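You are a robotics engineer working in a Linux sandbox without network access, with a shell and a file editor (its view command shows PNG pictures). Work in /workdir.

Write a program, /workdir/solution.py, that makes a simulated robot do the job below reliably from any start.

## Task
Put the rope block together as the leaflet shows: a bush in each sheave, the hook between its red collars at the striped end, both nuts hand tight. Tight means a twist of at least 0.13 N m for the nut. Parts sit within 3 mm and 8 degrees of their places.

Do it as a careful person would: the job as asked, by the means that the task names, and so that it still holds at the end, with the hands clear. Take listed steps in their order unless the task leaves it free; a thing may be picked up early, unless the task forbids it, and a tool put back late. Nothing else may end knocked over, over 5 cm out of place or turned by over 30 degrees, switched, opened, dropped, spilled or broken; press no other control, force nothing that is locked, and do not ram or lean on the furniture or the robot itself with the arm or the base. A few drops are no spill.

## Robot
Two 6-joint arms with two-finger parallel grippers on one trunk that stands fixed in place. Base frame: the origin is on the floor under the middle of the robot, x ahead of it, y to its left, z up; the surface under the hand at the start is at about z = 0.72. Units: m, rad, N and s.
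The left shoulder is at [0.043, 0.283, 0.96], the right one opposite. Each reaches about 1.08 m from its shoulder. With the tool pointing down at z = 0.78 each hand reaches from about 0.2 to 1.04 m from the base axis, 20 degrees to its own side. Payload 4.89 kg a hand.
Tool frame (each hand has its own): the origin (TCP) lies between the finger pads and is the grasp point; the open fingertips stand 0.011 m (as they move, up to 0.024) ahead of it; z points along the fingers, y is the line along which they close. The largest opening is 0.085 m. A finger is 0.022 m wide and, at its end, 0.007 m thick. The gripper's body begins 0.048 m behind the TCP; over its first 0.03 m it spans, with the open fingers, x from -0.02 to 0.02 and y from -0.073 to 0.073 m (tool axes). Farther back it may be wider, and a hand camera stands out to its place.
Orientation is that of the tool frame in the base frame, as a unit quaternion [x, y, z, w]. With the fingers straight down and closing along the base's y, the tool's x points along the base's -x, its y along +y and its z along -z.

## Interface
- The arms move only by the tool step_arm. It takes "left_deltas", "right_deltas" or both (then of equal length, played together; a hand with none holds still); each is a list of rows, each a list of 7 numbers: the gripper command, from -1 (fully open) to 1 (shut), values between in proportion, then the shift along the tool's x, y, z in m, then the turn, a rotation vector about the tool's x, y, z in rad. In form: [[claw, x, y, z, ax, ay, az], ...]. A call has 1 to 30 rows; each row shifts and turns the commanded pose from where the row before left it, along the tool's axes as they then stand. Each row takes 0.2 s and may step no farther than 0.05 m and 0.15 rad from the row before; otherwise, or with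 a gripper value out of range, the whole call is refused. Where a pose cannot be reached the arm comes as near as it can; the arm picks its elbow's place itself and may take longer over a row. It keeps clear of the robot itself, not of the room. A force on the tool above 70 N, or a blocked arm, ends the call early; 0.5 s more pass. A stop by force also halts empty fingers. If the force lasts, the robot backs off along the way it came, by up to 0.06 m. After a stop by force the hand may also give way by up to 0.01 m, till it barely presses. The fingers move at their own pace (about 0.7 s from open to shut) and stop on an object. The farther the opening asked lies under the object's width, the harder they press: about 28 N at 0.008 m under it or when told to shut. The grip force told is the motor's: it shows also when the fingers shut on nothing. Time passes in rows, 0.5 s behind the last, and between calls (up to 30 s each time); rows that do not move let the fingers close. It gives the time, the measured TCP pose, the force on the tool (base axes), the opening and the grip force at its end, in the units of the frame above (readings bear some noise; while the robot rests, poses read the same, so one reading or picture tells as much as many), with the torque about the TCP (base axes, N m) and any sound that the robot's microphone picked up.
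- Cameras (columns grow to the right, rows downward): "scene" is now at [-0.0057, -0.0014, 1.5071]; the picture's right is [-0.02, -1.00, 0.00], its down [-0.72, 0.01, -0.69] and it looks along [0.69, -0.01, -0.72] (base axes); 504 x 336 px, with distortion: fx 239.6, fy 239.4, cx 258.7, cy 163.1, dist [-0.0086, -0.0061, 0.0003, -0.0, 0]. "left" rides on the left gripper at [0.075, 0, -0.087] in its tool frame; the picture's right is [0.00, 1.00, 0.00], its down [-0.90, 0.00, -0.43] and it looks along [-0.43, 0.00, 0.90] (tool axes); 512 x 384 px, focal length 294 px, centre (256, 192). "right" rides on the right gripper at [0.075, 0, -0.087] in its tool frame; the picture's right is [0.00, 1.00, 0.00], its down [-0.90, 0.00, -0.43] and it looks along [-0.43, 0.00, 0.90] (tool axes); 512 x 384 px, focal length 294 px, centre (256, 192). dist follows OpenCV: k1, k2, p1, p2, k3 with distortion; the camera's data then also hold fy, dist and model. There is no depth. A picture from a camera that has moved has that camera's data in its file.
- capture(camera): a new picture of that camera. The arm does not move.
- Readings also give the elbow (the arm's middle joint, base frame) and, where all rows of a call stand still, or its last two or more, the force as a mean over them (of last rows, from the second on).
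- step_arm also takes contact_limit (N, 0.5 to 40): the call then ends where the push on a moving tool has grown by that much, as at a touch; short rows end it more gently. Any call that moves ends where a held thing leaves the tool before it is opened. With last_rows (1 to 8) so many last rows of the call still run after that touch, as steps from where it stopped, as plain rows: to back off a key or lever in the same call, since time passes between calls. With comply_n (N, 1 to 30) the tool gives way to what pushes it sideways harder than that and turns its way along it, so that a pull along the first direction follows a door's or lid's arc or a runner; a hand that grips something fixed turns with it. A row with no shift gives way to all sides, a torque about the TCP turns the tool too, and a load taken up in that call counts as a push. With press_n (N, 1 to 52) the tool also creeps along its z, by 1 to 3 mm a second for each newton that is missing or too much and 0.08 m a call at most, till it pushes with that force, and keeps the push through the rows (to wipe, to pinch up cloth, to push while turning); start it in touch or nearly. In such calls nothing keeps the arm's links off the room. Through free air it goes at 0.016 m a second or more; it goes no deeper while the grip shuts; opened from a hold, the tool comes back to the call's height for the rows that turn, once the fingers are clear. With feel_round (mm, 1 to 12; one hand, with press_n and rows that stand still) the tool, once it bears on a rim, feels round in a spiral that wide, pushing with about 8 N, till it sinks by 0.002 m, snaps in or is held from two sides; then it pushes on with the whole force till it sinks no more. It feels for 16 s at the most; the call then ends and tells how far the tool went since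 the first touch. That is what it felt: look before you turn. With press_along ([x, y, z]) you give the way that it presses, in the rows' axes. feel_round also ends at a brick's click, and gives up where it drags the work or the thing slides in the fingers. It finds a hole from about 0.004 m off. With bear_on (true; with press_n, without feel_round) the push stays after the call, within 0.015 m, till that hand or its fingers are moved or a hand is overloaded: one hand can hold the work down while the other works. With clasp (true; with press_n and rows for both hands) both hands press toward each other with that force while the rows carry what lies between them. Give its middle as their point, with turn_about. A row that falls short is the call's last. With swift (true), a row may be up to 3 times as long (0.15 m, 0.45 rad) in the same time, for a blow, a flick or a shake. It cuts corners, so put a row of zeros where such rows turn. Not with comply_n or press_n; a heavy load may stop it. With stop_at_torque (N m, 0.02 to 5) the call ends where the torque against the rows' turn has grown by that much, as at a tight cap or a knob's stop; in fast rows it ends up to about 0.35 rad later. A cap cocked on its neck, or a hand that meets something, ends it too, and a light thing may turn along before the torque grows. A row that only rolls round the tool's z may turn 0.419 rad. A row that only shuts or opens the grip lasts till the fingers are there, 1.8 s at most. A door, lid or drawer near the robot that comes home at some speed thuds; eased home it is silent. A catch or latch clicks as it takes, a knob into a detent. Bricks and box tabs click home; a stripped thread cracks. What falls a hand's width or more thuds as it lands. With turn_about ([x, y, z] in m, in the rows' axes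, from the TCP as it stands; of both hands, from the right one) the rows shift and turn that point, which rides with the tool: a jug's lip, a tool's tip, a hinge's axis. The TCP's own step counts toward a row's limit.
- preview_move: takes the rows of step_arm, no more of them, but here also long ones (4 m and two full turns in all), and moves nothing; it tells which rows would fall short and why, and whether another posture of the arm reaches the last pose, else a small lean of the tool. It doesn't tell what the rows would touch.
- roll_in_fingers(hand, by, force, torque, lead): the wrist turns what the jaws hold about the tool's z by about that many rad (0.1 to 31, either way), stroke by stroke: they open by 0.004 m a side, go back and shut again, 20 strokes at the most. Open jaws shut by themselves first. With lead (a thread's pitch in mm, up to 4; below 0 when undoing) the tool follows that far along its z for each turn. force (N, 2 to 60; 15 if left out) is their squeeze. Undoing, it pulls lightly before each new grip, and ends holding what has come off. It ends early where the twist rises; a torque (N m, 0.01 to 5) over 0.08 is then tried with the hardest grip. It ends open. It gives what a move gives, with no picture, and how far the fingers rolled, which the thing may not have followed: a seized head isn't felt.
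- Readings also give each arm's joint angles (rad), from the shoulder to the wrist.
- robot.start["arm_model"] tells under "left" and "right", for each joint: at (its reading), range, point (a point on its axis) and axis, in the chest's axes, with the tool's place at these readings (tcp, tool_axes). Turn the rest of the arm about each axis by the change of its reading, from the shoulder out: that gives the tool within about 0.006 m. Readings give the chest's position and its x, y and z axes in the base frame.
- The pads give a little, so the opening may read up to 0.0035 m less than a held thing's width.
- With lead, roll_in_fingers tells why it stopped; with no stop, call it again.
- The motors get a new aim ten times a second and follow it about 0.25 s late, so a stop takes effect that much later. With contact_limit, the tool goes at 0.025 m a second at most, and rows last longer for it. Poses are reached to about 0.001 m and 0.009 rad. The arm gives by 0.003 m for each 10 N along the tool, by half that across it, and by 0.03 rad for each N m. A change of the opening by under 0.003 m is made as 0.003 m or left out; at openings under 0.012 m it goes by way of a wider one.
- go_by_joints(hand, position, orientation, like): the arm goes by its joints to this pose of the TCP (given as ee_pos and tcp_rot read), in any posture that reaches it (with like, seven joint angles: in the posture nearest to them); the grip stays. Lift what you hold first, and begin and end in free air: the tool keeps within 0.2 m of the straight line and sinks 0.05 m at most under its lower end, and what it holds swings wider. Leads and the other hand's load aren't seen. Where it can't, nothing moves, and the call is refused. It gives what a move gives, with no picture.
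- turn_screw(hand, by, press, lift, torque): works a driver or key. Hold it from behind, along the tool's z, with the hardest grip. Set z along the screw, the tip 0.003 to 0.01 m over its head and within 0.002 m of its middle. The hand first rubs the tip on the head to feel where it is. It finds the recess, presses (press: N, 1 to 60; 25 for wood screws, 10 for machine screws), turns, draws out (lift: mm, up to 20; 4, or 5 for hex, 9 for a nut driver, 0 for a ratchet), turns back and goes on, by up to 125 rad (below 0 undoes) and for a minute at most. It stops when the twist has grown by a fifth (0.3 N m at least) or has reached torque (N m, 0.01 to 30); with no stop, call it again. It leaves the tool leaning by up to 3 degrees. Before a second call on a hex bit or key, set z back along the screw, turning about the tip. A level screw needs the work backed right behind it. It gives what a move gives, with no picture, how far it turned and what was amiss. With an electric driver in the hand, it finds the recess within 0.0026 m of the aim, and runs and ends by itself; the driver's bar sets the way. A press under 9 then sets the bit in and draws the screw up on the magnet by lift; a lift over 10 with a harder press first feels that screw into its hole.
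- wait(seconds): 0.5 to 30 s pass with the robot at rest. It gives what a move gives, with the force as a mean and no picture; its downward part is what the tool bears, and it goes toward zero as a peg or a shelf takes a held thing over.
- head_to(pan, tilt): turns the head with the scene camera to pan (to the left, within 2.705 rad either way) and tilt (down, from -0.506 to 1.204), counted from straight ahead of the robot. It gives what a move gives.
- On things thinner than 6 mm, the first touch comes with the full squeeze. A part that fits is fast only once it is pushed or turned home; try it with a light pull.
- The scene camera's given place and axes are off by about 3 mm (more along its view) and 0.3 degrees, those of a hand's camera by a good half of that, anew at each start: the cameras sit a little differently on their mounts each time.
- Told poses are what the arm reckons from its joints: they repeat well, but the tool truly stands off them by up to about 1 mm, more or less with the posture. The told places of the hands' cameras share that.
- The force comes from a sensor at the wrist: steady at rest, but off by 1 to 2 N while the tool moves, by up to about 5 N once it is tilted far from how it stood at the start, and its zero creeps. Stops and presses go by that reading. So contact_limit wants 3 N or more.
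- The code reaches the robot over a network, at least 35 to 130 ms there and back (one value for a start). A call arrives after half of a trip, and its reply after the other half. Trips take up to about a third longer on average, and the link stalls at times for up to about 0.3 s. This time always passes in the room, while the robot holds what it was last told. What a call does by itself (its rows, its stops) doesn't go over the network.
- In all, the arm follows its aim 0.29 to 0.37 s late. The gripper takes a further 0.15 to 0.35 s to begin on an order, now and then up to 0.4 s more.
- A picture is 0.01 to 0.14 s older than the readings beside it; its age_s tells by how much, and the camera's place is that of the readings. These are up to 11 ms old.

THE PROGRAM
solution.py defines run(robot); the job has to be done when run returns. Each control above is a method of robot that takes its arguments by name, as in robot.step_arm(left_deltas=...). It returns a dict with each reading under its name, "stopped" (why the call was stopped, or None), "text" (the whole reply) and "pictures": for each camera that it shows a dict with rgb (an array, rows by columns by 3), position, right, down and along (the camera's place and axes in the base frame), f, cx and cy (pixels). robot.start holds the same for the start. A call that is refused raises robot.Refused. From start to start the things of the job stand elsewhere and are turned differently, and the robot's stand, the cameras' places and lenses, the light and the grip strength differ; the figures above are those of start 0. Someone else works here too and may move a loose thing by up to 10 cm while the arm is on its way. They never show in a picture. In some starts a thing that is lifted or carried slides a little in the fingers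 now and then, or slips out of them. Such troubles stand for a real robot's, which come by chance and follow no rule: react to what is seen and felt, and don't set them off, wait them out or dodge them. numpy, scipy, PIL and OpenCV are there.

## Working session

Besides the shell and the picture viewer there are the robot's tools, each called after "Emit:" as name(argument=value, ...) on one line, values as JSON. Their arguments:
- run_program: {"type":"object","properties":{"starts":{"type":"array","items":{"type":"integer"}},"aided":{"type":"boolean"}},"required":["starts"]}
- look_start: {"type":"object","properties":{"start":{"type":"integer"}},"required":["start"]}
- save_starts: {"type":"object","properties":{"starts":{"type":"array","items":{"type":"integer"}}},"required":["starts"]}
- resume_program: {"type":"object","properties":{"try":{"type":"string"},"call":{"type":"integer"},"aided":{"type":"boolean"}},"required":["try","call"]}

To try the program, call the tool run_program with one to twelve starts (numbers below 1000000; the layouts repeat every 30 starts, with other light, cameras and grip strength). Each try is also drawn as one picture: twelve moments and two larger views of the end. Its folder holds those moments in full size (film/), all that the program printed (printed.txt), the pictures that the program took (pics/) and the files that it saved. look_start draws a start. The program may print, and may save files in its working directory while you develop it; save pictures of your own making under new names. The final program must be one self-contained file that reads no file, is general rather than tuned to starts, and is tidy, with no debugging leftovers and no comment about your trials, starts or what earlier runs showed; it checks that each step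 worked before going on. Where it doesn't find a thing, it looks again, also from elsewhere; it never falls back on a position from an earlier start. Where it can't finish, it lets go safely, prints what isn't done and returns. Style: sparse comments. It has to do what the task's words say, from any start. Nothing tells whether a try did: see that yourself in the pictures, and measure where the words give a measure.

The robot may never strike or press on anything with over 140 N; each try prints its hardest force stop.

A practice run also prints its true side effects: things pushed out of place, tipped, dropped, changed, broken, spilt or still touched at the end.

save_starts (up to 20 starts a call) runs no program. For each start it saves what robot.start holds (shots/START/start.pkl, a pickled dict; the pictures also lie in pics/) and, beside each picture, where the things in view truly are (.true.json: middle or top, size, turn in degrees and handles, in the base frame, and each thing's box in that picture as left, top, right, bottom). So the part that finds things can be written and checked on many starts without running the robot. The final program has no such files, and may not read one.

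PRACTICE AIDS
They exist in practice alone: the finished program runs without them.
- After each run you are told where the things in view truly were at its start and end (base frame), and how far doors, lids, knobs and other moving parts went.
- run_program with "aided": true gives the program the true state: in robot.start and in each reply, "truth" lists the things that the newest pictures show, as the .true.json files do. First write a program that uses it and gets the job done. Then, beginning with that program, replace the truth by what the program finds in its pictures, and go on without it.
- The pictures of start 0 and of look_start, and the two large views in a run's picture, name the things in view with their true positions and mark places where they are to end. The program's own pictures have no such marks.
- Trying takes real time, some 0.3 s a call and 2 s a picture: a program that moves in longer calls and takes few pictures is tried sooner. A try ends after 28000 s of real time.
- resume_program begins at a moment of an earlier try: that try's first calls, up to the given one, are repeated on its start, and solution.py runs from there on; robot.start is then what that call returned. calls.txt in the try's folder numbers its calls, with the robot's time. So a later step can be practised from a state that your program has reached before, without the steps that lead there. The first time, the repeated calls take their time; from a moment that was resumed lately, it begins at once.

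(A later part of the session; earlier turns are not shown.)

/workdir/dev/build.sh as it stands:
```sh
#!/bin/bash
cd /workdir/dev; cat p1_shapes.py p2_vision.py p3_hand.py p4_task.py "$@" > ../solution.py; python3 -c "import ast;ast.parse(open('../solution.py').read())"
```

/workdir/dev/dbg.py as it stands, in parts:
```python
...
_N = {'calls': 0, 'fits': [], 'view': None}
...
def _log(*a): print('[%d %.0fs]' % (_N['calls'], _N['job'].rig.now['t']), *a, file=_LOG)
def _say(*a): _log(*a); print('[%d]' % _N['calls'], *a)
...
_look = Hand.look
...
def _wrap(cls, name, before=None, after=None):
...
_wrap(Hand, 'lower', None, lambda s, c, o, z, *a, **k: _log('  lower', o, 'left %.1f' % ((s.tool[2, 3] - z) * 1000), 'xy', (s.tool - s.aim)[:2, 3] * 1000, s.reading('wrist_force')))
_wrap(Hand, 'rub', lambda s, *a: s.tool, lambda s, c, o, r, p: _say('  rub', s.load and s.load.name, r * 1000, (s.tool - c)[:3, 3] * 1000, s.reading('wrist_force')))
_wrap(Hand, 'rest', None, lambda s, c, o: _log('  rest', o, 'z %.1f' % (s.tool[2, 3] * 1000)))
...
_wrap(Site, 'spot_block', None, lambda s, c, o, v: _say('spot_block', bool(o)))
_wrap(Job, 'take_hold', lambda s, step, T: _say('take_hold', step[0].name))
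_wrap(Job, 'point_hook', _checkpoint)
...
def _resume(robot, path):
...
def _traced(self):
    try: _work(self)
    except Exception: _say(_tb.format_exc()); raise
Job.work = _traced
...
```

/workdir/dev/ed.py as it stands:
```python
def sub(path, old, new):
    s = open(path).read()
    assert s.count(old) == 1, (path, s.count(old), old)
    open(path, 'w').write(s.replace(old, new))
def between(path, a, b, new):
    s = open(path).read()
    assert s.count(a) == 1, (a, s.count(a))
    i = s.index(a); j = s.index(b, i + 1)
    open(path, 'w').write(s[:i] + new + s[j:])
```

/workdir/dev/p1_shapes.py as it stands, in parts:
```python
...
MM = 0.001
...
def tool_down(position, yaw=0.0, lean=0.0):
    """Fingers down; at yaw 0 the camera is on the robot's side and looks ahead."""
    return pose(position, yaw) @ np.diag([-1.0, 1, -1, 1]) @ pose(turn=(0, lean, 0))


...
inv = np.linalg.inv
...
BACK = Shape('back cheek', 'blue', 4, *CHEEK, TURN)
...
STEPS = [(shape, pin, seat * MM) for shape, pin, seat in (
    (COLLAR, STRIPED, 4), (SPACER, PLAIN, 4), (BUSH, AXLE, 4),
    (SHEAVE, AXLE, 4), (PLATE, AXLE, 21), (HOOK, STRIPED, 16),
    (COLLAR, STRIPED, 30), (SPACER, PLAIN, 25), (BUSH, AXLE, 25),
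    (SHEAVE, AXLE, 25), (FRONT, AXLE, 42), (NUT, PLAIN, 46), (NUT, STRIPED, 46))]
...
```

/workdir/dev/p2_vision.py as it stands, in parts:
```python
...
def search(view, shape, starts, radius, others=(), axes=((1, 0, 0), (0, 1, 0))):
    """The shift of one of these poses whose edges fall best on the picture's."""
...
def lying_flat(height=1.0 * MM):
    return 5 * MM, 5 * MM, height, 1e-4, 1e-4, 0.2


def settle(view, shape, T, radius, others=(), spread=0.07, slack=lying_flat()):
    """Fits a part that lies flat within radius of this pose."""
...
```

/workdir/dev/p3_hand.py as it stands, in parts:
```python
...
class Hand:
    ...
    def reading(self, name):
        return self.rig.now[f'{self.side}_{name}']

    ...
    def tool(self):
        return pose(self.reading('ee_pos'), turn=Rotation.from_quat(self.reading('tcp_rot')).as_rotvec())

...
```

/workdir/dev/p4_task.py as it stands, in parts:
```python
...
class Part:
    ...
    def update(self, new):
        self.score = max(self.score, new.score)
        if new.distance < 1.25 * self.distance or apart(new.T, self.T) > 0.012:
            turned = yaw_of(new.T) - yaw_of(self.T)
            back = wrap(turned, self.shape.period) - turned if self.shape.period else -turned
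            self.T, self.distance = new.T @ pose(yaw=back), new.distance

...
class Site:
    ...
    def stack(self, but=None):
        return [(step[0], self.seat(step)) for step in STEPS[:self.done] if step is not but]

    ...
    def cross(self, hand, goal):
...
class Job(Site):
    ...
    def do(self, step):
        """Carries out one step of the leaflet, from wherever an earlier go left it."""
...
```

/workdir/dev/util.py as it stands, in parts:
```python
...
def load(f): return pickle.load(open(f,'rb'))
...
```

```bash
cd /workdir && sed -n '/=== step 4/,/=== step 5/p' runs/017_start7/log.txt | cut -c1-200 | head -75
```

```text
[138 219s] === step 4 middle plate
[138 219s] take middle plate left [714. 259. 735.] twist -80 spare 0.239
[141 226s]   refit middle plate m1.00 s1.00 c1.00 at [712.5 257.6 734. ] -82.1 err [-1.9  0.4 -0. ] tilt 0 dyaw -0.1
[144 233s]   lower False left 0.1 xy [-0.12  0.17] [0.7, 0.0, 0.2]
[145 233s]   refit middle plate m1.00 s1.00 c1.00 at [712.6 257.7 734. ] -82.0 err [-1.7  0.6  0. ] tilt 0 dyaw -0.0
[146 235s]   lower False left 0.8 xy [-0.12 -0.13] [-0.5, 0.1, 0.5]
[148 236s]   refit middle plate m0.99 s0.83 c1.00 at [711.3 257.6 734. ] -82.7 err [-1.9  0.5  0. ] tilt 0 dyaw 0.3
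[148 236s]   gap 0.066
[151 241s]   held middle plate m0.98 s0.83 c1.00 at [648.1 -18.8 819.4] -91.7 err [-1.4  1.2  0.4] tilt 0 dyaw 0.3 moved [-0.08  0.   -0.06] tilt 0.1 gap 0.066
[151 241s]   block OK back cheek m0.79 s0.67 c0.94 at [729.3   5.3 720.2] -92.0 err [-2.   0.3  0.2] tilt 0 dyaw -0.0
[153 244s]   lower False left -0.2 xy [ 0.42 -0.17] [0.4, 0.2, -0.8]
[153 244s]   home [ 0.22 -0.33] -> [ 0.22 -0.33] dyaw -0.14 n 0
[154 246s]   rest [ 0.4   0.2  -0.8  -0.03  0.06  0.  ] z 797.1
[155 248s]   lower False left 0.3 xy [ 0.52 -0.17] [0.2, 0.0, 0.7]
[156 249s]   rest [ 0.    0.1   0.5   0.04 -0.01 -0.01] z 791.7
[157 250s]   lower False left -0.4 xy [0.82 0.13] [1.1, -0.4, 1.0]
[158 251s]   rest [ 1.3  -0.4   0.8   0.11 -0.02 -0.08] z 784.9
[159 253s]   lower True left 3.0 xy [1.12 0.13] [1.0, -0.3, 0.4]
[160 257s]   rub middle plate 1.0 [-0.4  0.  -0.3] [2.7, -0.4, 1.0]
[161 258s]   lower True left 1.9 xy [1.02 0.03] [1.5, 0.3, -0.7]
[162 262s]   rub middle plate 1.5 [-0.2  0.  -0.5] [-0.5, -0.2, 0.4]
[163 263s]   lower False left 0.8 xy [0.62 0.23] [-0.7, 0.0, 2.0]
[164 264s]   rest [-1.2   0.2   1.8   0.04 -0.02  0.05] z 780.0
[165 266s]   lower True left 19.0 xy [ 0.32 -0.07] [0.1, -0.7, 0.4]
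[166 269s]   rub middle plate 1.0 [ 0.4 -0.3  0.5] [-0.1, -1.5, -0.3]
[167 270s]   lower True left 19.3 xy [ 0.72 -0.37] [-0.1, -0.6, 0.1]
[168 274s]   rub middle plate 1.0 [-0.2  0.1  0.2] [-0.2, 0.0, 0.4]
[169 275s]   lower True left 19.3 xy [ 0.52 -0.27] [-0.3, 0.2, 1.0]
[170 279s]   rub middle plate 1.0 [ 0.  -0.1  0.2] [-0.1, -0.1, 0.0]
[171 280s]   lower True left 19.3 xy [ 0.52 -0.27] [0.0, 0.2, 0.1]
[172 284s]   rub middle plate 1.0 [0.1 0.  0.2] [-0.2, 0.0, -0.3]
[173 285s]   lower True left 23.3 xy [ 0.62 -0.27] [0.0, 0.2, 0.3]
[176 288s] TROUBLE the middle plate has slid in the fingers
[176 288s]   held middle plate m0.21 s0.86 c0.89 at [646.6 -21.5 814.8] -87.7 err [ -4.1  -1.6 -10.1] tilt 17 dyaw 4.3 moved [0. 0. 0.] tilt 0.1 gap 0.066
[178 295s]   lower False left -0.7 xy [ 0.04 -0.02] [0.0, -0.1, -1.0]
[179 297s]   lower True left 6.6 xy [ 0.14 -0.22] [0.0, -0.2, 0.7]
[181 300s] === step 4 middle plate
[184 303s]   block OK back cheek m0.87 s0.50 c0.00 at [727.4   4.8 719.8] -92.4 err [-2.   0.8 -0.2] tilt 0 dyaw -0.4
[184 303s]   on_pin NO middle plate m0.33 s0.91 c0.59 at [728.4   6.1 740. ] -93.0 err [  19.3 -249.9    5.8] tilt 0 dyaw -10.0 off [-1.36  0.98 -0.83] tilt 0.7 swing -0.7
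[184 303s] take middle plate left [711. 258. 734.] twist -80 spare 0.241
[186 305s]   refit middle plate m1.00 s1.00 c1.00 at [709.9 257.2 734. ] -83.1 err [-2.2  1.  -0. ] tilt 0 dyaw -0.1
[189 312s]   lower False left -0.4 xy [-0.01 -0.12] [0.2, -0.2, 0.6]
[190 312s]   refit middle plate m1.00 s1.00 c1.00 at [710.  257.3 734.1] -83.0 err [-2.1  1.2  0.1] tilt 0 dyaw -0.0
[191 314s]   lower False left -0.1 xy [ 0.19 -0.22] [0.4, 0.0, 0.4]
[193 316s]   refit middle plate m1.00 s0.84 c1.00 at [710.  257.9 734. ] -82.5 err [-2.3  0.7  0. ] tilt 0 dyaw -0.5
[193 316s]   gap 0.066
[196 320s]   held middle plate m0.99 s0.84 c1.00 at [644.2 -16.7 817.7] -92.3 err [-2.1  1.3  0.6] tilt 1 dyaw -0.3 moved [-0.07 -0.03 -0.04] tilt 0.6 gap 0.066
[196 320s]   block OK back cheek m0.81 s0.70 c0.00 at [727.2   4.6 720.3] -92.3 err [-2.1  0.6  0.3] tilt 0 dyaw -0.3
[198 323s]   lower False left 0.0 xy [-0.29  0.51] [0.1, 0.6, -0.8]
[198 323s]   home [-0.02  0.07] -> [-0.02  0.07] dyaw 0.01 n 0
[199 325s]   rest [ 0.    0.8  -0.8  -0.11 -0.02  0.  ] z 800.1
[200 327s]   lower False left 0.0 xy [-0.09  0.51] [0.2, 0.0, 0.5]
[201 328s]   rest [ 0.2  -0.3   0.2   0.06  0.01 -0.01] z 794.0
[202 329s]   lower False left 0.7 xy [-0.29  0.51] [0.6, 0.8, 0.7]
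[203 331s]   rest [ 0.8   0.4   0.8  -0.02  0.01 -0.02] z 788.6
[204 333s]   lower True left 3.6 xy [0.61 0.11] [0.8, -0.4, 1.3]
[205 336s]   rub middle plate 1.0 [-0.7  0.7 -0.6] [2.4, 0.5, 0.8]
[206 338s]   lower True left 2.6 xy [0.01 0.71] [0.0, 0.1, -0.8]
[207 341s]   rub middle plate 1.5 [-0.3  0.  -2.1] [0.3, 0.2, -1.5]
[208 342s]   lower False left 0.6 xy [-0.29  0.61] [0.3, 0.3, -1.6]
[209 344s]   rest [ 0.2   0.2  -1.6  -0.04  0.   -0.01] z 782.7
[210 345s]   lower True left 19.9 xy [-0.09  0.81] [0.9, 0.1, -1.5]
[211 348s]   rub middle plate 1.0 [ 0.3 -0.7  0.6] [-0.7, -0.6, 0.1]
[212 350s]   lower True left 19.7 xy [0.11 0.11] [-0.6, -0.4, 0.3]
[213 353s]   rub middle plate 1.0 [-0.3  0.2  0.1] [-0.6, 0.0, 0.4]
[214 354s]   lower True left 19.6 xy [-0.19  0.31] [-0.4, 0.0, 0.7]
[215 358s]   rub middle plate 1.0 [ 0.1 -0.3  0.3] [-1.0, -0.5, 0.6]
[216 359s]   lower True left 19.6 xy [-0.09  0.01] [-0.8, -0.2, 1.0]
[217 363s]   rub middle plate 1.0 [-0.2  0.1  0.2] [-0.8, 0.7, 0.1]
[218 364s]   lower True left 23.7 xy [-0.29  0.11] [-0.5, 0.5, 1.0]
[221 367s] TROUBLE the middle plate has slid in the fingers
[221 367s]   held middle plate m0.20 s0.87 c0.90 at [643.1 -18.9 812.4] -88.2 err [-3.5 -1.  -9.4] tilt 17 dyaw 4.8 moved [0. 0. 0.] tilt 0.6 gap 0.066
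[223 374s]   lower False left -0.0 xy [ 0.19 -0.04] [-0.9, -0.2, -0.9]
[224 376s]   lower True left 1.6 xy [0.49 0.16] [0.5, 0.2, 0.2]
[226 379s] === step 4 middle plate
```

```bash
cd /workdir && cat > dev/trel.py <<'EOF'
import re, sys, glob, pickle, numpy as np
np.set_printoptions(precision=2, suppress=True, linewidth=200)
num = lambda s: np.array([float(x) for x in s.split()])
for d in sorted(glob.glob('runs/%s_*' % sys.argv[1])):
    L = open(d + '/log.txt').read().split('\n')
    print(d, [re.sub(r'^\S+ \S+ calibrated ', '', l) for l in L if 'calibrated' in l], 'rubs', sum(' rub ' in l for l in L))
    rows = {}
    for i, l in enumerate(L):
        m = re.match(r'\[(\d+) .*held (.*) m(\S+) .*err \[(.*?)\]', l)
        if m and 'block OK' in L[i + 1]:
            b = num(re.search(r'err \[(.*?)\]', L[i + 1]).group(1)); h = num(m.group(4))
            v = pickle.load(open('%s/v%04d.pkl' % (d, int(m.group(1))), 'rb'))
            R = v['tool'][:3, :3]
            rows.setdefault(v['side'], []).append(np.r_[h - b, (h - b) @ R, b])
    for s, r in rows.items():
        r = np.array(r); print('   ', s, len(r), 'held-block base', r.mean(0)[:3], 'tool', r.mean(0)[3:6], 'sd', r.std(0)[3:6], 'block', r.mean(0)[6:])
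EOF
python3 dev/trel.py 017
```

```text
runs/017_start1 ['left True table 719.9 [-0.18  1.34  0.22]', 'right True table 720.2 [ 0.08  0.47 -2.6 ]'] rubs 9
    right 10 held-block base [-0.29  0.56  0.17] tool [-0.58  0.33 -0.17] sd [0.57 0.62 0.31] block [-0.11  0.73  0.23]
    left 3 held-block base [-0.07 -0.1  -0.17] tool [-0.1  -0.05  0.17] sd [0.11 0.28 0.19] block [ 1.07 -0.9  -0.17]
runs/017_start10 ['left True table 720.1 [ 0.5  -0.06 -0.41]', 'right True table 719.8 [-0.62 -0.08 -0.12]'] rubs 0
    right 10 held-block base [-0.4   0.31 -0.13] tool [-0.15  0.52  0.13] sd [0.24 0.45 0.37] block [ 0.57 -0.57 -0.14]
    left 3 held-block base [-0.27  0.07 -0.2 ] tool [0.14 0.24 0.2 ] sd [0.25 0.17 0.14] block [-0.13  1.53  0.57]
runs/017_start12 ['left True table 720.2 [-0.95 -1.78 -0.6 ]', 'right False table 720.0 [0. 0. 0.]', 'right False table 720.0 [0. 0. 0.]'] rubs 13
    left 9 held-block base [ 0.27 -0.27 -0.14] tool [-0.49  0.02  0.14] sd [0.2  0.64 0.39] block [-2.24 -0.92  0.51]
runs/017_start13 ['left True table 720.1 [ 0.51 -1.25  0.63]', 'right True table 720.3 [0.97 0.22 0.34]'] rubs 40
    left 15 held-block base [ 0.11 -0.41  0.35] tool [-0.37 -0.01 -0.35] sd [0.39 0.55 0.35] block [ 1.51 -0.27 -0.03]
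runs/017_start2 ['left True table 720.1 [ 1.28  0.14 -2.49]', 'right True table 719.6 [-0.35 -0.42  0.55]'] rubs 6
    right 10 held-block base [-0.11  0.33 -0.14] tool [-0.23  0.15  0.14] sd [0.55 0.56 0.42] block [-0.11 -0.03 -0.16]
    left 3 held-block base [-0.5   0.4  -0.23] tool [0.53 0.36 0.24] sd [0.44 0.39 0.5 ] block [ 2.4  -0.47  0.4 ]
runs/017_start3 ['left True table 720.2 [ 0.57 -0.51 -0.75]', 'right True table 719.6 [-0.98 -0.03 -3.33]'] rubs 0
    right 11 held-block base [0.68 0.55 0.13] tool [-0.79  0.55 -0.13] sd [0.49 0.53 0.36] block [-0.32  0.   -0.45]
    left 2 held-block base [ 0.55  0.3  -0.3 ] tool [-0.54  0.32  0.3 ] sd [0.06 0.1  0.1 ] block [ 1.55 -1.15  0.3 ]
runs/017_start4 ['left True table 720.1 [-2.28 -0.19 -5.29]', 'right True table 720.2 [1.13 0.16 0.85]'] rubs 9
    right 2 held-block base [0.35 0.15 0.  ] tool [-0.19  0.32  0.  ] sd [0.12 0.01 0.1 ] block [-0.5 -0.9  0.6]
    left 12 held-block base [-0.01 -0.06 -0.02] tool [-0.04 -0.04  0.03] sd [0.42 0.58 0.33] block [-1.82  0.13  0.17]
runs/017_start5 ['left True table 719.3 [ 1.29  0.51 -3.07]', 'right True table 719.9 [0.03 1.27 1.8 ]'] rubs 14
    left 8 held-block base [ 0.52 -0.29  0.09] tool [-0.5   0.33 -0.09] sd [0.52 0.29 0.3 ] block [-2.35 -0.06 -0.88]
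    right 4 held-block base [-0.25 -0.27 -0.15] tool [-0.44  0.69  0.15] sd [0.77 0.61 0.38] block [ 0.3  -0.28 -0.05]
runs/017_start6 ['left True table 719.7 [-0.    0.45 -2.05]', 'right True table 719.8 [-2.09  0.16  2.14]'] rubs 5
    right 11 held-block base [ 0.42  0.27 -0.45] tool [-0.76 -0.01  0.45] sd [0.5  0.41 0.45] block [ 0.02 -0.81 -0.01]
    left 2 held-block base [ 0.65 -0.05 -0.6 ] tool [-0.63 -0.18  0.6 ] sd [0.29 0.19 0.4 ] block [-0.4  -1.1   0.55]
runs/017_start7 ['left True table 719.9 [ 0.44  0.13 -0.79]', 'right True table 720.2 [-1.82 -1.12 -0.01]'] rubs 22
    right 11 held-block base [0.08 0.36 0.2 ] tool [-0.09  0.21 -0.2 ] sd [0.44 0.55 0.4 ] block [-0.31 -0.41  0.25]
    left 5 held-block base [ 0.18  0.32 -0.08] tool [0.32 0.17 0.08] sd [0.47 0.43 0.42] block [-1.94  0.78  0.24]
runs/017_start8 ['left True table 720.4 [ 2.   -0.54  3.39]', 'right True table 719.5 [-0.13 -1.07 -4.29]'] rubs 16
    right 10 held-block base [-0.09  0.09  0.09] tool [-0.26  0.19 -0.09] sd [0.4  0.31 0.31] block [-0.1   0.89 -0.47]
    left 4 held-block base [ 0.72  0.35 -0.45] tool [0.48 0.19 0.45] sd [0.54 0.56 0.97] block [0.8  0.1  0.65]
runs/017_start9 ['left True table 720.3 [1.27 0.02 1.86]', 'right True table 719.7 [0.52 2.73 1.82]'] rubs 2
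    right 10 held-block base [-0.45  0.22  0.06] tool [ 0.07  0.34 -0.06] sd [0.66 0.4  0.42] block [ 0.11 -0.98 -0.41]
    left 3 held-block base [-0.47  0.87 -0.1 ] tool [0.26 0.95 0.1 ] sd [0.17 0.43 0.37] block [-0.13  1.1   0.53]
```

```bash
cd /workdir && sed -n '/=== step 0/,/=== step 5/p' runs/017_start13/log.txt | grep -v -E "refit|stopped|gap 0\.[0-9]*$|on_pin" | sed -E 's/ tilt 0( dyaw)/\1/; s/back cheek //' | cut -c1-150 | head -120
```

```text
[36 64s] === step 0 collar
[36 64s] take collar left [632. -93. 720.] twist 2 spare 0.143
[42 79s]   lower False left -0.3 xy [0.23 0.03] [0.1, 0.9, 1.5]
[45 82s]   lower False left 0.5 xy [-0.05 -0.03] [-0.4, 0.7, 1.8]
[50 88s]   block OK m0.94 s1.00 c0.91 at [806.4  83.8 720.1] 83.8 err [ 1.2 -0.2  0.1] dyaw -0.2
[52 91s]   lower False left -0.2 xy [0.02 0.14] [-0.7, 0.6, 0.7]
[52 91s]   home [-0.18  0.22] -> [-0.18  0.22] dyaw 0.15 n 0
[53 93s]   rest [-0.5   0.8   0.8  -0.1  -0.04  0.03] z 809.3
[54 94s]   lower True left 2.9 xy [ 0.32 -0.06] [-1.9, 0.7, 1.5]
[55 98s]   rub collar 1.0 [-0.3  0.1 -1.5] [0.3, -0.1, 0.4]
[56 99s]   lower False left 0.2 xy [0.12 0.04] [0.0, 0.5, 0.8]
[57 101s]   rest [ 0.1   0.1   0.5  -0.01  0.03  0.02] z 803.7
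[58 105s]   lower False left -1.0 xy [ 0.09 -0.08] [0.1, 1.2, 0.0]
[59 106s]   lower False left 1.3 xy [0.19 0.12] [-0.8, 0.7, 3.8]
[64 112s]   block OK m0.92 s0.98 c0.84 at [806.9  84.6 719.8] 82.5 err [ 1.9 -0.5 -0.2] dyaw 0.5
[64 112s] === step 1 spacer
[64 112s] take spacer left [714.  63. 720.] twist 3 spare 0.167
[69 122s]   lower False left -0.9 xy [-0.09 -0.  ] [0.0, -0.1, 1.3]
[71 124s]   lower False left 0.0 xy [-0.09 -0.1 ] [0.4, 0.5, 1.5]
[76 130s]   block OK m0.89 s0.81 c0.94 at [807.   84.4 720.1] 82.5 err [ 2.  -0.7  0.1] dyaw 0.5
[78 133s]   lower False left -0.6 xy [-0.57  0.07] [0.0, 0.8, 0.7]
[79 135s]   home [-0.69  0.01] -> [0.31 0.21] dyaw -0.34 n 1
[80 136s]   rest [-0.3   0.5   0.3  -0.08 -0.05  0.02] z 808.0
[81 138s]   lower True left 3.1 xy [-0.16  0.38] [-0.1, -0.2, 1.1]
[82 141s]   rub spacer 1.0 [ 0.7 -0.8  0.1] [0.0, -1.4, 4.4]
[83 143s]   lower True left 3.2 xy [ 0.44 -0.42] [-0.2, -0.1, 1.3]
[84 147s]   rub spacer 1.5 [-0.7  0.2 -1.9] [0.3, 0.6, 1.1]
[85 148s]   lower False left 0.0 xy [-0.26 -0.42] [1.3, 0.6, 1.4]
[86 149s]   rest [ 1.    0.7   1.4  -0.1   0.13  0.02] z 803.2
[87 153s]   lower False left 1.0 xy [-0.02 -0.19] [0.2, 0.3, 1.4]
[88 155s]   lower False left 1.5 xy [0.18 0.01] [-0.5, 1.5, 3.9]
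[93 161s]   block OK m0.91 s0.71 c0.98 at [808.7  85.4 720.5] 84.3 err [ 1.4 -0.7  0.5] dyaw 0.3
[93 161s] === step 2 bush
[93 161s] take bush left [ 626. -161.  720.] twist 6 spare 0.100
[97 169s]   lower False left -0.1 xy [-0.06 -0.05] [0.0, 0.5, 1.5]
[99 171s]   lower False left -0.5 xy [-0.16 -0.15] [-0.5, 0.0, 0.7]
[104 176s]   block OK m0.91 s0.76 c0.95 at [808.8  85.5 720.2] 84.4 err [ 1.6 -0.6  0.2] dyaw 0.4
[106 180s]   lower False left 0.4 xy [-0.1  -0.22] [-0.6, 0.6, 0.6]
[106 180s]   home [-0.14 -0.22] -> [-0.14 -0.22] dyaw 0.21 n 0
[107 181s]   rest [-0.6   0.5   0.7  -0.07 -0.09  0.02] z 797.5
[108 183s]   lower True left 3.7 xy [-0.3  -0.52] [-0.8, 0.1, 1.7]
[109 187s]   rub bush 1.0 [ 0.4  0.8 -1. ] [-1.7, 0.7, 2.8]
[110 188s]   lower True left 1.4 xy [-0.5  -0.42] [-1.6, 0.2, 0.5]
[111 192s]   rub bush 1.5 [ 0.8  0.8 -0.5] [0.7, 0.5, 0.9]
[112 193s]   lower False left -0.7 xy [-0.1  -0.52] [-1.0, 0.4, 1.0]
[113 194s]   rest [-0.8   0.5   1.2  -0.08 -0.1   0.01] z 790.1
[114 198s]   lower False left -0.1 xy [-0.1  -0.62] [-0.6, 0.6, 0.3]
[115 199s]   lower False left 0.9 xy [-0.2  -0.52] [-0.2, 0.0, 3.5]
[120 205s]   block OK m0.89 s0.93 c0.96 at [811.4  85.6 720. ] 85.3 err [ 2.1 -0.5  0. ] dyaw 0.3
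[120 205s] === step 3 sheave
[120 205s] take sheave left [597. 276. 721.] twist 1 spare 0.360
[125 216s]   lower False left -0.1 xy [-0.08 -0.09] [-0.7, 0.9, 1.6]
[127 218s]   lower False left -0.5 xy [0.22 0.01] [-0.1, 0.5, 1.4]
[132 224s]   block OK m0.90 s0.80 c0.93 at [811.2  85.6 720.1] 85.3 err [ 1.8 -0.4  0.1] dyaw 0.3
[134 229s]   lower False left 0.4 xy [-0.17  0.25] [0.0, 0.2, -1.6]
[136 233s]   home [-0.91  0.68] -> [-0.21 -0.82] dyaw -0.22 n 2
[137 234s]   rest [-0.3   0.8  -1.2  -0.11 -0.04  0.02] z 764.9
[138 237s]   lower True left 1.9 xy [ 0.01 -0.19] [-0.1, 1.1, -1.5]
[139 240s]   rub sheave 1.0 [ 0.6 -0.1 -1.5] [-0.1, 0.4, -1.0]
[140 241s]   lower False left -0.1 xy [ 0.81 -0.49] [-0.3, 0.6, -1.1]
[141 243s]   rest [-0.3   0.5  -1.1  -0.08 -0.04  0.03] z 758.7
[142 244s]   lower False left -0.2 xy [ 0.71 -0.39] [-0.7, 0.5, -1.1]
[143 246s]   lower False left 1.4 xy [ 0.91 -0.59] [-0.6, 1.0, 2.2]
[148 251s]   block OK m0.89 s0.81 c0.92 at [813.4  86.  719.9] 86.1 err [ 2.   0.  -0.1] dyaw 0.1
[148 251s] === step 4 middle plate
[148 251s] take middle plate left [705. 304. 734.] twist 93 spare 0.257
[152 263s]   lower False left 1.0 xy [0.13 0.05] [-0.2, 0.2, 1.3]
[154 265s]   lower False left -0.3 xy [ 0.03 -0.15] [-0.5, -0.1, 0.9]
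[159 275s]   block OK m0.89 s0.56 c0.00 at [813.6  85.9 720. ] 86.0 err [ 2.2 -0.1 -0. ] dyaw 0.0
[161 278s]   lower False left -0.2 xy [ 0.66 -0.01] [-0.2, 0.0, -0.2]
[163 281s]   home [0.85 0.03] -> [-0.35 -0.07] dyaw -0.11 n 2
[164 283s]   rest [-0.3   0.2  -0.3   0.02 -0.05  0.03] z 800.9
[165 285s]   lower True left 2.1 xy [-0.34 -0.14] [-0.1, -0.4, -0.5]
[166 288s]   rub middle plate 1.0 [ 0.4  0.4 -0.3] [-0.4, 1.0, 0.9]
[167 290s]   lower False left 0.3 xy [0.26 0.06] [-0.5, 0.2, 1.9]
[168 291s]   rest [-0.4   0.    1.3  -0.06 -0.06  0.01] z 794.8
[169 295s]   rub middle plate 1.5 [ 0.1 -0.4  0. ] [-0.4, 0.0, 0.9]
[170 296s]   lower False left 0.1 xy [ 0.26 -0.44] [-0.2, -0.3, 0.8]
[171 297s]   rest [-0.6  -0.5   0.8   0.04 -0.07  0.01] z 794.7
[172 298s]   lower False left 0.2 xy [ 0.26 -0.64] [-0.4, 0.6, 3.2]
[173 299s]   rest [-0.2   0.8   2.3  -0.21  0.    0.03] z 788.6
[174 301s]   lower True left 4.8 xy [ 0.16 -0.24] [-0.5, 0.6, 1.8]
[175 304s]   rub middle plate 1.0 [ 0.1  0.1 -1.4] [-0.3, 1.1, 0.7]
[176 306s]   lower True left 3.2 xy [ 0.06 -0.24] [-0.4, 0.8, 1.2]
[177 309s]   rub middle plate 1.5 [ 0.6  0.7 -0.7] [-0.2, 1.4, 0.2]
[178 311s]   lower True left 2.1 xy [0.76 0.06] [0.1, 0.9, 1.7]
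[179 314s]   rub middle plate 2.0 [ 0.1  0.4 -1.3] [1.7, 1.6, 0.9]
[180 315s]   lower False left 0.8 xy [0.56 0.16] [1.2, 2.0, 1.3]
[181 317s]   rest [ 1.1   2.2   1.3  -0.04 -0.1   0.04] z 783.4
[182 318s]   lower True left 20.3 xy [0.56 0.26] [1.0, 0.3, -1.1]
[183 322s]   rub middle plate 1.0 [ 0.  -0.3  0.3] [-0.7, 0.4, 0.1]
[184 323s]   lower True left 20.0 xy [ 0.46 -0.14] [-0.7, 0.5, 1.0]
[185 327s]   rub middle plate 1.0 [0.1 0.  0.4] [0.4, 1.0, 0.7]
[186 328s]   lower True left 19.9 xy [ 0.66 -0.24] [0.9, 1.0, 1.3]
[187 332s]   rub middle plate 1.0 [-0.4  0.4  0.3] [-0.3, 1.1, 0.9]
[188 333s]   lower True left 20.1 xy [0.26 0.16] [0.2, 1.2, 1.1]
[189 336s]   rub middle plate 1.0 [ 0.2 -0.3  0.2] [-0.3, 0.2, 1.0]
[190 338s]   lower True left 24.1 xy [ 0.46 -0.14] [0.1, 0.4, 1.3]
[193 340s] TROUBLE the middle plate has slid in the fingers
[195 350s]   lower False left 0.2 xy [ 0.13 -0.06] [-0.3, 0.0, 0.4]
[196 352s]   lower True left 4.4 xy [-0.37  0.24] [-0.7, 0.1, -0.4]
[198 355s] === step 4 middle plate
[201 362s]   block OK m0.84 s0.62 c0.00 at [816.   86.  719.8] 86.3 err [ 1.6 -0.  -0.2] dyaw 0.3
[201 362s] take middle plate left [707. 304. 734.] twist 94 spare 0.255
[206 375s]   lower False left -0.6 xy [0.06 0.16] [-0.2, 0.6, 1.4]
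[208 377s]   lower False left 0.0 xy [ 0.06 -0.04] [-0.4, -0.2, 1.0]
[213 386s]   block OK m0.86 s0.56 c0.00 at [816.   86.3 720. ] 86.3 err [ 1.5  0.2 -0. ] dyaw 0.3
[215 389s]   lower False left -0.0 xy [-0.4 -0.1] [-0.7, 0.0, 0.0]
[215 389s]   home [-0.31  0.04] -> [-0.31  0.04] dyaw 0.15 n 0
[216 390s]   rest [-0.8   0.1   0.    0.   -0.12  0.02] z 800.5
[217 393s]   lower False left 0.1 xy [-0.4 -0.2] [-0.6, 0.9, 1.2]
[218 394s]   rest [-0.6   0.9   1.2  -0.18 -0.07  0.02] z 794.3
[219 395s]   lower False left 0.6 xy [-0.5  0. ] [-0.6, -1.0, 1.6]
[220 396s]   rest [-0.6  -0.4   1.6  -0.01 -0.03  0.01] z 788.9
[221 398s]   lower True left 4.1 xy [-0.8  0. ] [-1.2, 0.2, 2.0]
[222 402s]   rub middle plate 1.0 [ 1.1  0.2 -1.1] [0.6, 0.2, 0.4]
[223 403s]   lower True left 0.8 xy [ 0.2 -0.6] [0.3, -0.7, 0.4]
[224 407s]   rub middle plate 1.5 [ 0.1  0.9 -0.6] [1.3, 1.9, 1.0]
[225 408s]   lower False left 0.2 xy [0.1 0.1] [1.2, 2.4, 1.1]
[226 409s]   rest [ 0.8   2.1   1.4  -0.07 -0.08  0.08] z 782.5
```

View /workdir/runs/017_start13/film.png

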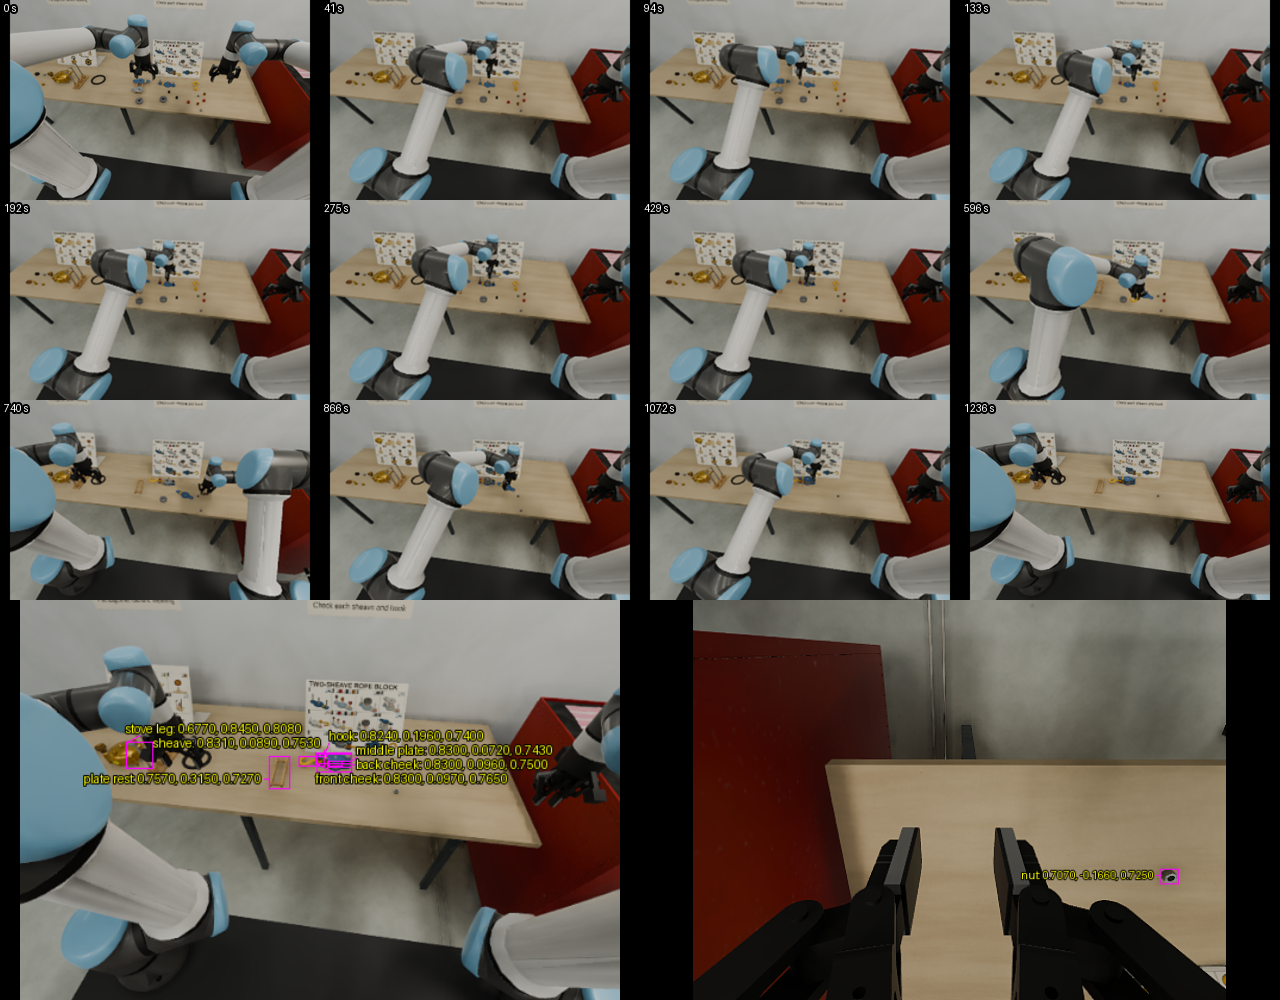

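```bash
cd /workdir && grep -E "held|refit|on_pin|block OK" runs/017_start13/log.txt | sed -n '9,44p' | cut -c1-175; sed -n '44,66p' runs/017_start13/calls.txt | cut -c1-250
```

```text
[39 72s]   refit collar m0.95 s1.00 c1.00 at [635.  -91.8 720.1] 0.0 err [ 2.  -0.8  0.1] tilt 0
[43 79s]   refit collar m0.92 s1.00 c1.00 at [634.7 -91.9 720.1] -0.0 err [ 1.7 -0.9  0.1] tilt 0
[47 84s]   refit collar m1.00 s0.58 c1.00 at [634.8 -92.  720.2] -0.0 err [ 1.8 -1.   0.2] tilt 0
[50 88s]   held collar m0.81 s0.58 c0.99 at [727.5  83.7 811. ] -66.2 err [ 1.5 -1.3  0. ] tilt 1 moved [-0.12  0.02 -0.  ] tilt 0.3 gap 0.0228
[50 88s]   block OK back cheek m0.94 s1.00 c0.91 at [806.4  83.8 720.1] 83.8 err [ 1.2 -0.2  0.1] tilt 0 dyaw -0.2
[64 112s]   block OK back cheek m0.92 s0.98 c0.84 at [806.9  84.6 719.8] 82.5 err [ 1.9 -0.5 -0.2] tilt 0 dyaw 0.5
[64 112s]   on_pin YES collar m0.92 s0.80 c1.00 at [815.9 150.2 723.3] 82.5 err [ 1.8 -0.8 -0.7] tilt 0 off [ 0.2  -0.29 -0.53] tilt 0.6 swing 0.0
[66 115s]   refit spacer m0.92 s1.00 c1.00 at [716.9  63.1 720.1] 0.0 err [ 1.9 -0.9  0.6] tilt 0
[70 122s]   refit spacer m0.94 s1.00 c1.00 at [717.1  63.1 720.1] 0.0 err [ 2.1 -0.9  0.6] tilt 0
[73 125s]   refit spacer m0.88 s0.49 c1.00 at [716.8  62.5 720.2] 0.0 err [ 1.8 -0.5 -0.3] tilt 0
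[76 130s]   held spacer m0.60 s0.49 c0.97 at [806.4  60.4 810.7] -82.2 err [ 1.5 -0.6  0.2] tilt 0 moved [ 0.32 -0.07 -0.46] tilt 0.3 gap 0.0177
[76 130s]   block OK back cheek m0.89 s0.81 c0.94 at [807.   84.4 720.1] 82.5 err [ 2.  -0.7  0.1] tilt 0 dyaw 0.5
[93 161s]   block OK back cheek m0.91 s0.71 c0.98 at [808.7  85.4 720.5] 84.3 err [ 1.4 -0.7  0.5] tilt 0 dyaw 0.3
[93 161s]   on_pin YES spacer m0.97 s0.79 c0.96 at [803.6  35.5 726.3] 84.3 err [1.6 0.5 2.8] tilt 0 off [-0.12  0.07  1.81] tilt 0.4 swing -0.0
[95 164s]   refit bush m0.99 s1.00 c1.00 at [ 625.7 -160.9  720.2] 0.0 err [ 1.7 -0.9  0.7] tilt 0
[98 169s]   refit bush m0.93 s1.00 c1.00 at [ 625.6 -161.   720.2] 0.0 err [ 1.6 -1.   0.7] tilt 0
[101 172s]   refit bush m0.95 s0.49 c0.99 at [ 625.9 -160.8  720.2] 0.0 err [ 1.9 -0.8  0.7] tilt 0
[104 176s]   held bush m0.86 s0.48 c0.92 at [808.   62.1 808.9] -65.4 err [ 2.1 -0.9  0.4] tilt 0 moved [-0.   -0.08  0.  ] tilt 0.1 gap 0.0191
[104 176s]   block OK back cheek m0.91 s0.76 c0.95 at [808.8  85.5 720.2] 84.4 err [ 1.6 -0.6  0.2] tilt 0 dyaw 0.4
[120 205s]   block OK back cheek m0.89 s0.93 c0.96 at [811.4  85.6 720. ] 85.3 err [ 2.1 -0.5  0. ] tilt 0 dyaw 0.3
[120 205s]   on_pin YES bush m0.80 s0.69 c1.00 at [811.   85.4 723.1] 85.3 err [ 1.  -0.6 -0.4] tilt 0 off [-0.22  0.43 -0.95] tilt 0.6 swing 0.0
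[122 208s]   refit sheave m0.95 s1.00 c0.99 at [595.4 275.3 720.2] -0.0 err [ 1.4 -0.7  0.2] tilt 0
[126 216s]   refit sheave m0.95 s1.00 c0.97 at [595.  275.  720.2] -0.0 err [ 1.  -1.   0.2] tilt 0
[129 219s]   refit sheave m0.89 s0.89 c0.95 at [595.  274.  720.1] -0.0 err [ 1.  -1.   0.1] tilt 0
[132 224s]   held sheave m0.88 s0.89 c0.93 at [733.1  68.  812.9] -94.2 err [ 1.1 -1.  -0.1] tilt 0 moved [-0.04  0.01  0.04] tilt 0.1 gap 0.0573
[132 224s]   block OK back cheek m0.90 s0.80 c0.93 at [811.2  85.6 720.1] 85.3 err [ 1.8 -0.4  0.1] tilt 0 dyaw 0.3
[148 251s]   block OK back cheek m0.89 s0.81 c0.92 at [813.4  86.  719.9] 86.1 err [ 2.   0.  -0.1] tilt 0 dyaw 0.1
[148 251s]   on_pin YES sheave m1.00 s0.75 c0.94 at [813.5  85.9 723.4] 86.1 err [ 1.5 -0.1 -0.6] tilt 0 off [-0.13 -0.06 -0.49] tilt 0.3 swing -0.0
[150 257s]   refit middle plate m1.00 s1.00 c1.00 at [704.9 304.2 734.2] -85.1 err [1.5 0.2 0.2] tilt 0 dyaw -0.1
[153 263s]   refit middle plate m0.96 s1.00 c1.00 at [704.9 304.2 734.2] -85.1 err [1.5 0.1 0.2] tilt 0 dyaw -0.1
[156 267s]   refit middle plate m0.95 s0.87 c1.00 at [707.3 304.4 734.2] -84.4 err [ 1.6 -0.7  0.2] tilt 0 dyaw -0.4
[159 275s]   held middle plate m0.96 s0.87 c1.00 at [813.4  61.8 816.4] 85.9 err [ 2.2 -1.1  0.4] tilt 0 dyaw -0.1 moved [ 0.    0.   -0.02] tilt 0.2 gap 0.066
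[159 275s]   block OK back cheek m0.89 s0.56 c0.00 at [813.6  85.9 720. ] 86.0 err [ 2.2 -0.1 -0. ] tilt 0 dyaw 0.0
[193 340s]   held middle plate m0.30 s0.89 c1.00 at [814.2  60.9 812.4] 88.4 err [ 2.7 -1.1 -8.4] tilt 17 dyaw 2.4 moved [0. 0. 0.] tilt 0.2 gap 0.066
[201 362s]   block OK back cheek m0.84 s0.62 c0.00 at [816.   86.  719.8] 86.3 err [ 1.6 -0.  -0.2] tilt 0 dyaw 0.3
[201 362s]   on_pin NO middle plate m0.29 s0.86 c0.61 at [814.8  86.  739.7] 85.7 err [ 108.5 -250.     5.6] tilt 0 dyaw 170.7 off [-0.14  1.24 -1.1 ] tilt 0.6 swing -0.5
44 80.1 s step_arm
45 81.8 s step_arm
46 83.8 s step_arm
47 83.9 s capture
48 85.7 s step_arm
49 88.2 s step_arm
50 88.3 s capture
51 89.7 s step_arm
52 91.4 s step_arm
53 92.8 s step_arm
54 94.4 s step_arm
55 98.2 s step_arm
56 99.3 s step_arm
57 100.6 s step_arm
58 104.7 s step_arm
59 106.1 s step_arm
60 107.6 s step_arm
61 109.1 s step_arm
62 110.8 s step_arm
63 112.1 s step_arm
64 112.1 s capture
65 115.2 s step_arm
66 115.2 s capture
```

```bash
cd /workdir/dev && python3 - <<'EOF'
from ed import *
sub('dbg.py', "lambda s, c, o, r, p: _say('  rub'", "lambda s, c, o, r, p: _log('  rub'")
sub('dbg.py', "lambda s, step, T: _say('take_hold'", "lambda s, step, T: _log('take_hold'")
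sub('dbg.py', "except Exception: _say(_tb.format_exc()); raise", "except Trouble: raise\n    except Exception: _say(_tb.format_exc()); raise")
EOF
cat > e3.py <<'EOF'
def run(robot):
    job = _resume(robot, '/workdir/runs/017_start13/s0093.pkl')
    play = Hand.play
    def traced(self, rows, **k):
        out = play(self, rows, **k)
        if self.load and _N.get('trace'):
            f0 = self.reading('wrist_force')
            v = _look(self)
            fit = settle(v, BACK, job.block, 4 * MM, [*job.stack(), (self.load, v.tool @ self.held)], 0.03, lying_flat(0.1 * MM))
            h = settle(v, self.load, v.tool @ self.held, 1.5 * MM, spread=0.02, slack=(MM, MM, 0.1 * MM, 0.005, 0.005, 0.02))
            tr = {t['name']: t['centre'] for t in self.rig.now['truth'] if t['name'] == 'back cheek' or t['name'] == 'bronze bush' and t['centre'][0] > 0.75}
            print(len(rows), bool(out), 'tool', v.tool[:3, 3] * 1000, 'tilt', np.degrees(v.tool[:2, 2]), 'blk', fit.T[:2, 3] * 1000, '%.2f' % fit.match, 'held', h.T[:3, 3] * 1000, f0, list(tr.values()))
        return out
    Hand.play = traced
    _wrap(Job, 'put_on', lambda *a: _N.update(trace=1))
    job.do(STEPS[2])
    print(job.block[:2, 3] * 1000)
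EOF
./build.sh dbg.py e3.py
```

```text
(no output)
```

Emit:
resume_program(try="017_start13", call=93, aided=true)

```text
start 13: the program ran to its end; ended at 211 s after 45 calls; force stops 0; side effects: none; picture: runs/018_start13/film.png
truly, at the start (base frame, m): back cheek middle [0.806, 0.092, 0.75], turned 84.0 degrees; middle plate middle [0.702, 0.321, 0.736], turned -85.0 degrees; front cheek middle [0.803, 0.31, 0.736], turned -85.0 degrees; sheave middle [0.633, 0.099, 0.728], turned -157.0 degrees; bronze bush middle [0.624, -0.16, 0.728], turned -61.0 degrees; long spacer middle [0.715, 0.064, 0.728], turned 84.0 degrees; hook collar middle [0.633, -0.091, 0.726], turned -82.0 degrees; sheave middle [0.594, 0.276, 0.728], turned -111.0 degrees; bronze bush middle [0.729, -0.216, 0.728], turned -67.0 degrees; long spacer middle [0.664, -0.002, 0.728], turned 180.0 degrees; hook collar middle [0.663, -0.209, 0.726], turned -94.0 degrees; hook middle [0.823, -0.149, 0.727], turned 0.0 degrees; nut middle [0.569, -0.182, 0.725], turned -84.0 degrees; nut middle [0.706, -0.167, 0.725], turned -82.0 degrees; plate rest middle [0.753, 0.315, 0.727], turned -85.0 degrees
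truly, at the end (base frame, m): back cheek middle [0.81, 0.094, 0.75], turned 85.0 degrees; middle plate middle [0.702, 0.321, 0.736], turned -85.0 degrees; front cheek middle [0.803, 0.31, 0.736], turned -85.0 degrees; sheave middle [0.633, 0.099, 0.728], turned -157.0 degrees; bronze bush middle [0.81, 0.086, 0.732], turned -126.0 degrees; long spacer middle [0.805, 0.036, 0.732], turned 1.0 degrees; hook collar middle [0.816, 0.152, 0.73], turned -146.0 degrees; sheave middle [0.594, 0.276, 0.728], turned -111.0 degrees; bronze bush middle [0.729, -0.216, 0.728], turned -67.0 degrees; long spacer middle [0.664, -0.002, 0.728], turned 180.0 degrees; hook collar middle [0.663, -0.209, 0.726], turned -94.0 degrees; hook middle [0.823, -0.149, 0.727], turned 0.0 degrees; nut middle [0.569, -0.182, 0.725], turned -84.0 degrees; nut middle [0.706, -0.167, 0.725], turned -82.0 degrees; leaflet middle [1.005, 0.028, 0.853], turned -87.0 degrees; plate rest middle [0.753, 0.315, 0.727], turned -85.0 degrees
62  85.25] 0.92 held [808.17  61.29 808.74] [0.3, 0.1, 0.3] [[0.808, 0.094, 0.75], [0.807, 0.062, 0.817]]
1 False tool [812.17  85.59 825.01] tilt [-0.03 -0.16] blk [808.76  84.9 ] 0.92 held [811.34  85.9  799.25] [-0.3, 0.4, 1.0] [[0.808, 0.094, 0.75], [0.81, 0.087, 0.808]]
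8 False tool [812.38  85.59 796.31] tilt [-0.   -0.16] blk [808.83  85.  ] 0.95 held [811.55  85.88 770.56] [0.6, 0.0, 0.8] [[0.808, 0.094, 0.75], [0.81, 0.087, 0.779]]
5 False tool [811.15  85.67 796.56] tilt [-0.43 -0.24] blk [808.71  85.28] 0.95 held [810.14  85.91 770.81] [-0.2, -0.2, 0.9] [[0.808, 0.094, 0.75], [0.809, 0.086, 0.779]]
5 False tool [812.14  85.59 796.34] tilt [-0.43 -0.23] blk [808.74  85.09] 0.95 held [811.11  85.85 770.6 ] [0.9, 1.3, 0.5] [[0.808, 0.094, 0.75], [0.81, 0.087, 0.779]]
3 False tool [812.14  85.59 796.44] tilt [-0.42 -0.23] blk [808.74  85.1 ] 0.95 held [811.09  85.85 770.69] [1.0, 1.3, 0.7] [[0.808, 0.094, 0.75], [0.81, 0.087, 0.779]]
6 True tool [811.72  85.19 794.34] tilt [-0.44 -0.23] blk [808.71  85.04] 0.95 held [810.69  85.43 768.6 ] [-0.5, 0.6, 1.0] [[0.808, 0.094, 0.75], [0.809, 0.086, 0.777]]
15 False tool [812.14  84.84 793.79] tilt [-0.49 -0.26] blk [809.88  84.86] 0.95 held [811.13  85.05 768.05] [-0.9, -0.4, 3.0] [[0.809, 0.094, 0.75], [0.81, 0.086, 0.776]]
3 True tool [811.56  84.67 792.77] tilt [-0.48 -0.24] blk [810.09  84.95] 0.94 held [810.55  84.89 767.03] [-0.6, -0.3, 1.1] [[0.809, 0.094, 0.75], [0.809, 0.086, 0.776]]
15 False tool [812.72  85.34 791.89] tilt [-0.39 -0.19] blk [812.    85.89] 0.93 held [811.76  85.58 766.15] [0.6, 1.4, 1.1] [[0.811, 0.094, 0.75], [0.81, 0.086, 0.774]]
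1 False tool [812.58  85.06 790.66] tilt [-0.41 -0.25] blk [811.81  85.61] 0.93 held [811.61  85.26 764.92] [-0.7, 1.1, 0.8] [[0.811, 0.094, 0.75], [0.81, 0.086, 0.773]]
3 False tool [812.57  85.05 790.57] tilt [-0.42 -0.25] blk [811.82  85.58] 0.93 held [811.6   85.26 764.83] [-0.6, 1.1, 0.8] [[0.811, 0.094, 0.75], [0.81, 0.086, 0.773]]
13 False tool [811.97  85.08 752.75] tilt [-0.42 -0.24] blk [811.25  85.48] 0.84 held [811.    85.45 726.99] [0.1, 0.7, 0.3] [[0.81, 0.094, 0.75], [0.809, 0.086, 0.736]]
5 False tool [811.9   84.95 749.78] tilt [-0.4  -0.19] blk [811.14  85.4 ] 0.82 held [811.02  85.33 724.03] [-0.1, 0.2, 3.5] [[0.81, 0.094, 0.75], [0.81, 0.086, 0.733]]
1 False tool [811.9   84.94 749.  ] tilt [-0.4 -0.2] blk [811.15  85.37] 0.83 held [810.89  84.72 723.26] [-0.6, 0.5, 0.6] [[0.81, 0.094, 0.75], [0.81, 0.086, 0.732]]
[811.25  85.45]
```

```bash
cd /workdir/dev && cat > e3.py <<'EOF'
def run(robot):
    job = _resume(robot, '/workdir/runs/017_start13/s0093.pkl')
    np.set_printoptions(precision=2)
    hand = job.hands[0]
    print('camera', hand.camera[:3, 3] * 1000)
    for T in [tool_down((0.8, 0.08, 0.85), 0), tool_down((0.8, 0.08, 0.85), 1.5), tool_down((0.8, 0.08, 0.85), -1.5), tool_down((0.6, 0.08, 0.95), 0), tool_down((0.6, 0.3, 1.04), 0)]:
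        job.cross(hand, T)
        t0 = hand.tool
        v = _look(hand)
        print('before', t0[:3, 3] * 1000, 'after', hand.tool[:3, 3] * 1000, 'view', v.tool[:3, 3] * 1000, 'cam', (inv(hand.tool) @ v.told)[:3, 3] * 1000, hand.picture.get('age_s'))
    print(job.rig.now['text'][:1500])
EOF
./build.sh dbg.py e3.py; cd ..; python3 - <<'EOF'
import pickle, numpy as np, sys
sys.path.insert(0,'/workdir')
from scipy.spatial.transform import Rotation as R
np.set_printoptions(precision=2, suppress=True)
for s in range(14):
    st = pickle.load(open('shots/%d/start.pkl' % s, 'rb'))
    out=[]
    for side in ('left','right'):
        r = R.from_quat(st[side+'_tcp_rot']).as_matrix(); p = np.array(st[side+'_ee_pos'])
        out.append((np.array(st['pictures'][side]['position']) - p) @ r * 1000)
    print(s, *out)
EOF
```

```text
0 [ 76.   -0.9 -87.7] [ 74.53   0.12 -87.45]
1 [ 74.07  -0.75 -87.75] [ 75.07   0.07 -87.45]
2 [ 73.32   0.6  -87.65] [ 75.4   0.6 -87.3]
3 [ 73.4  -0.7 -87.6] [ 75.    0.5 -87.2]
4 [ 76.6    1.13 -87.4 ] [ 75.23  -0.85 -87.15]
5 [ 76.87  -0.43 -87.35] [ 74.5  -0.5 -87.5]
6 [ 75.4  -1.2 -87.5] [ 74.4    0.08 -87.5 ]
7 [ 76.2   0.8 -87.8] [ 75.2  -0.6 -87.3]
8 [ 73.6   0.2 -87.6] [ 75.1    0.33 -87.2 ]
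9 [ 76.    1.6 -87.6] [ 76.03  -0.05 -87.15]
10 [ 75.2   1.2 -87.3] [ 75.43   0.02 -87.45]
11 [ 76.4  -1.1 -87.6] [ 74.6  -0.4 -87. ]
12 [ 76.8  -1.  -87.5] [ 74.7  -0.5 -87.3]
13 [ 73.4  -1.  -87.6] [ 74.9    0.43 -87.4 ]
```

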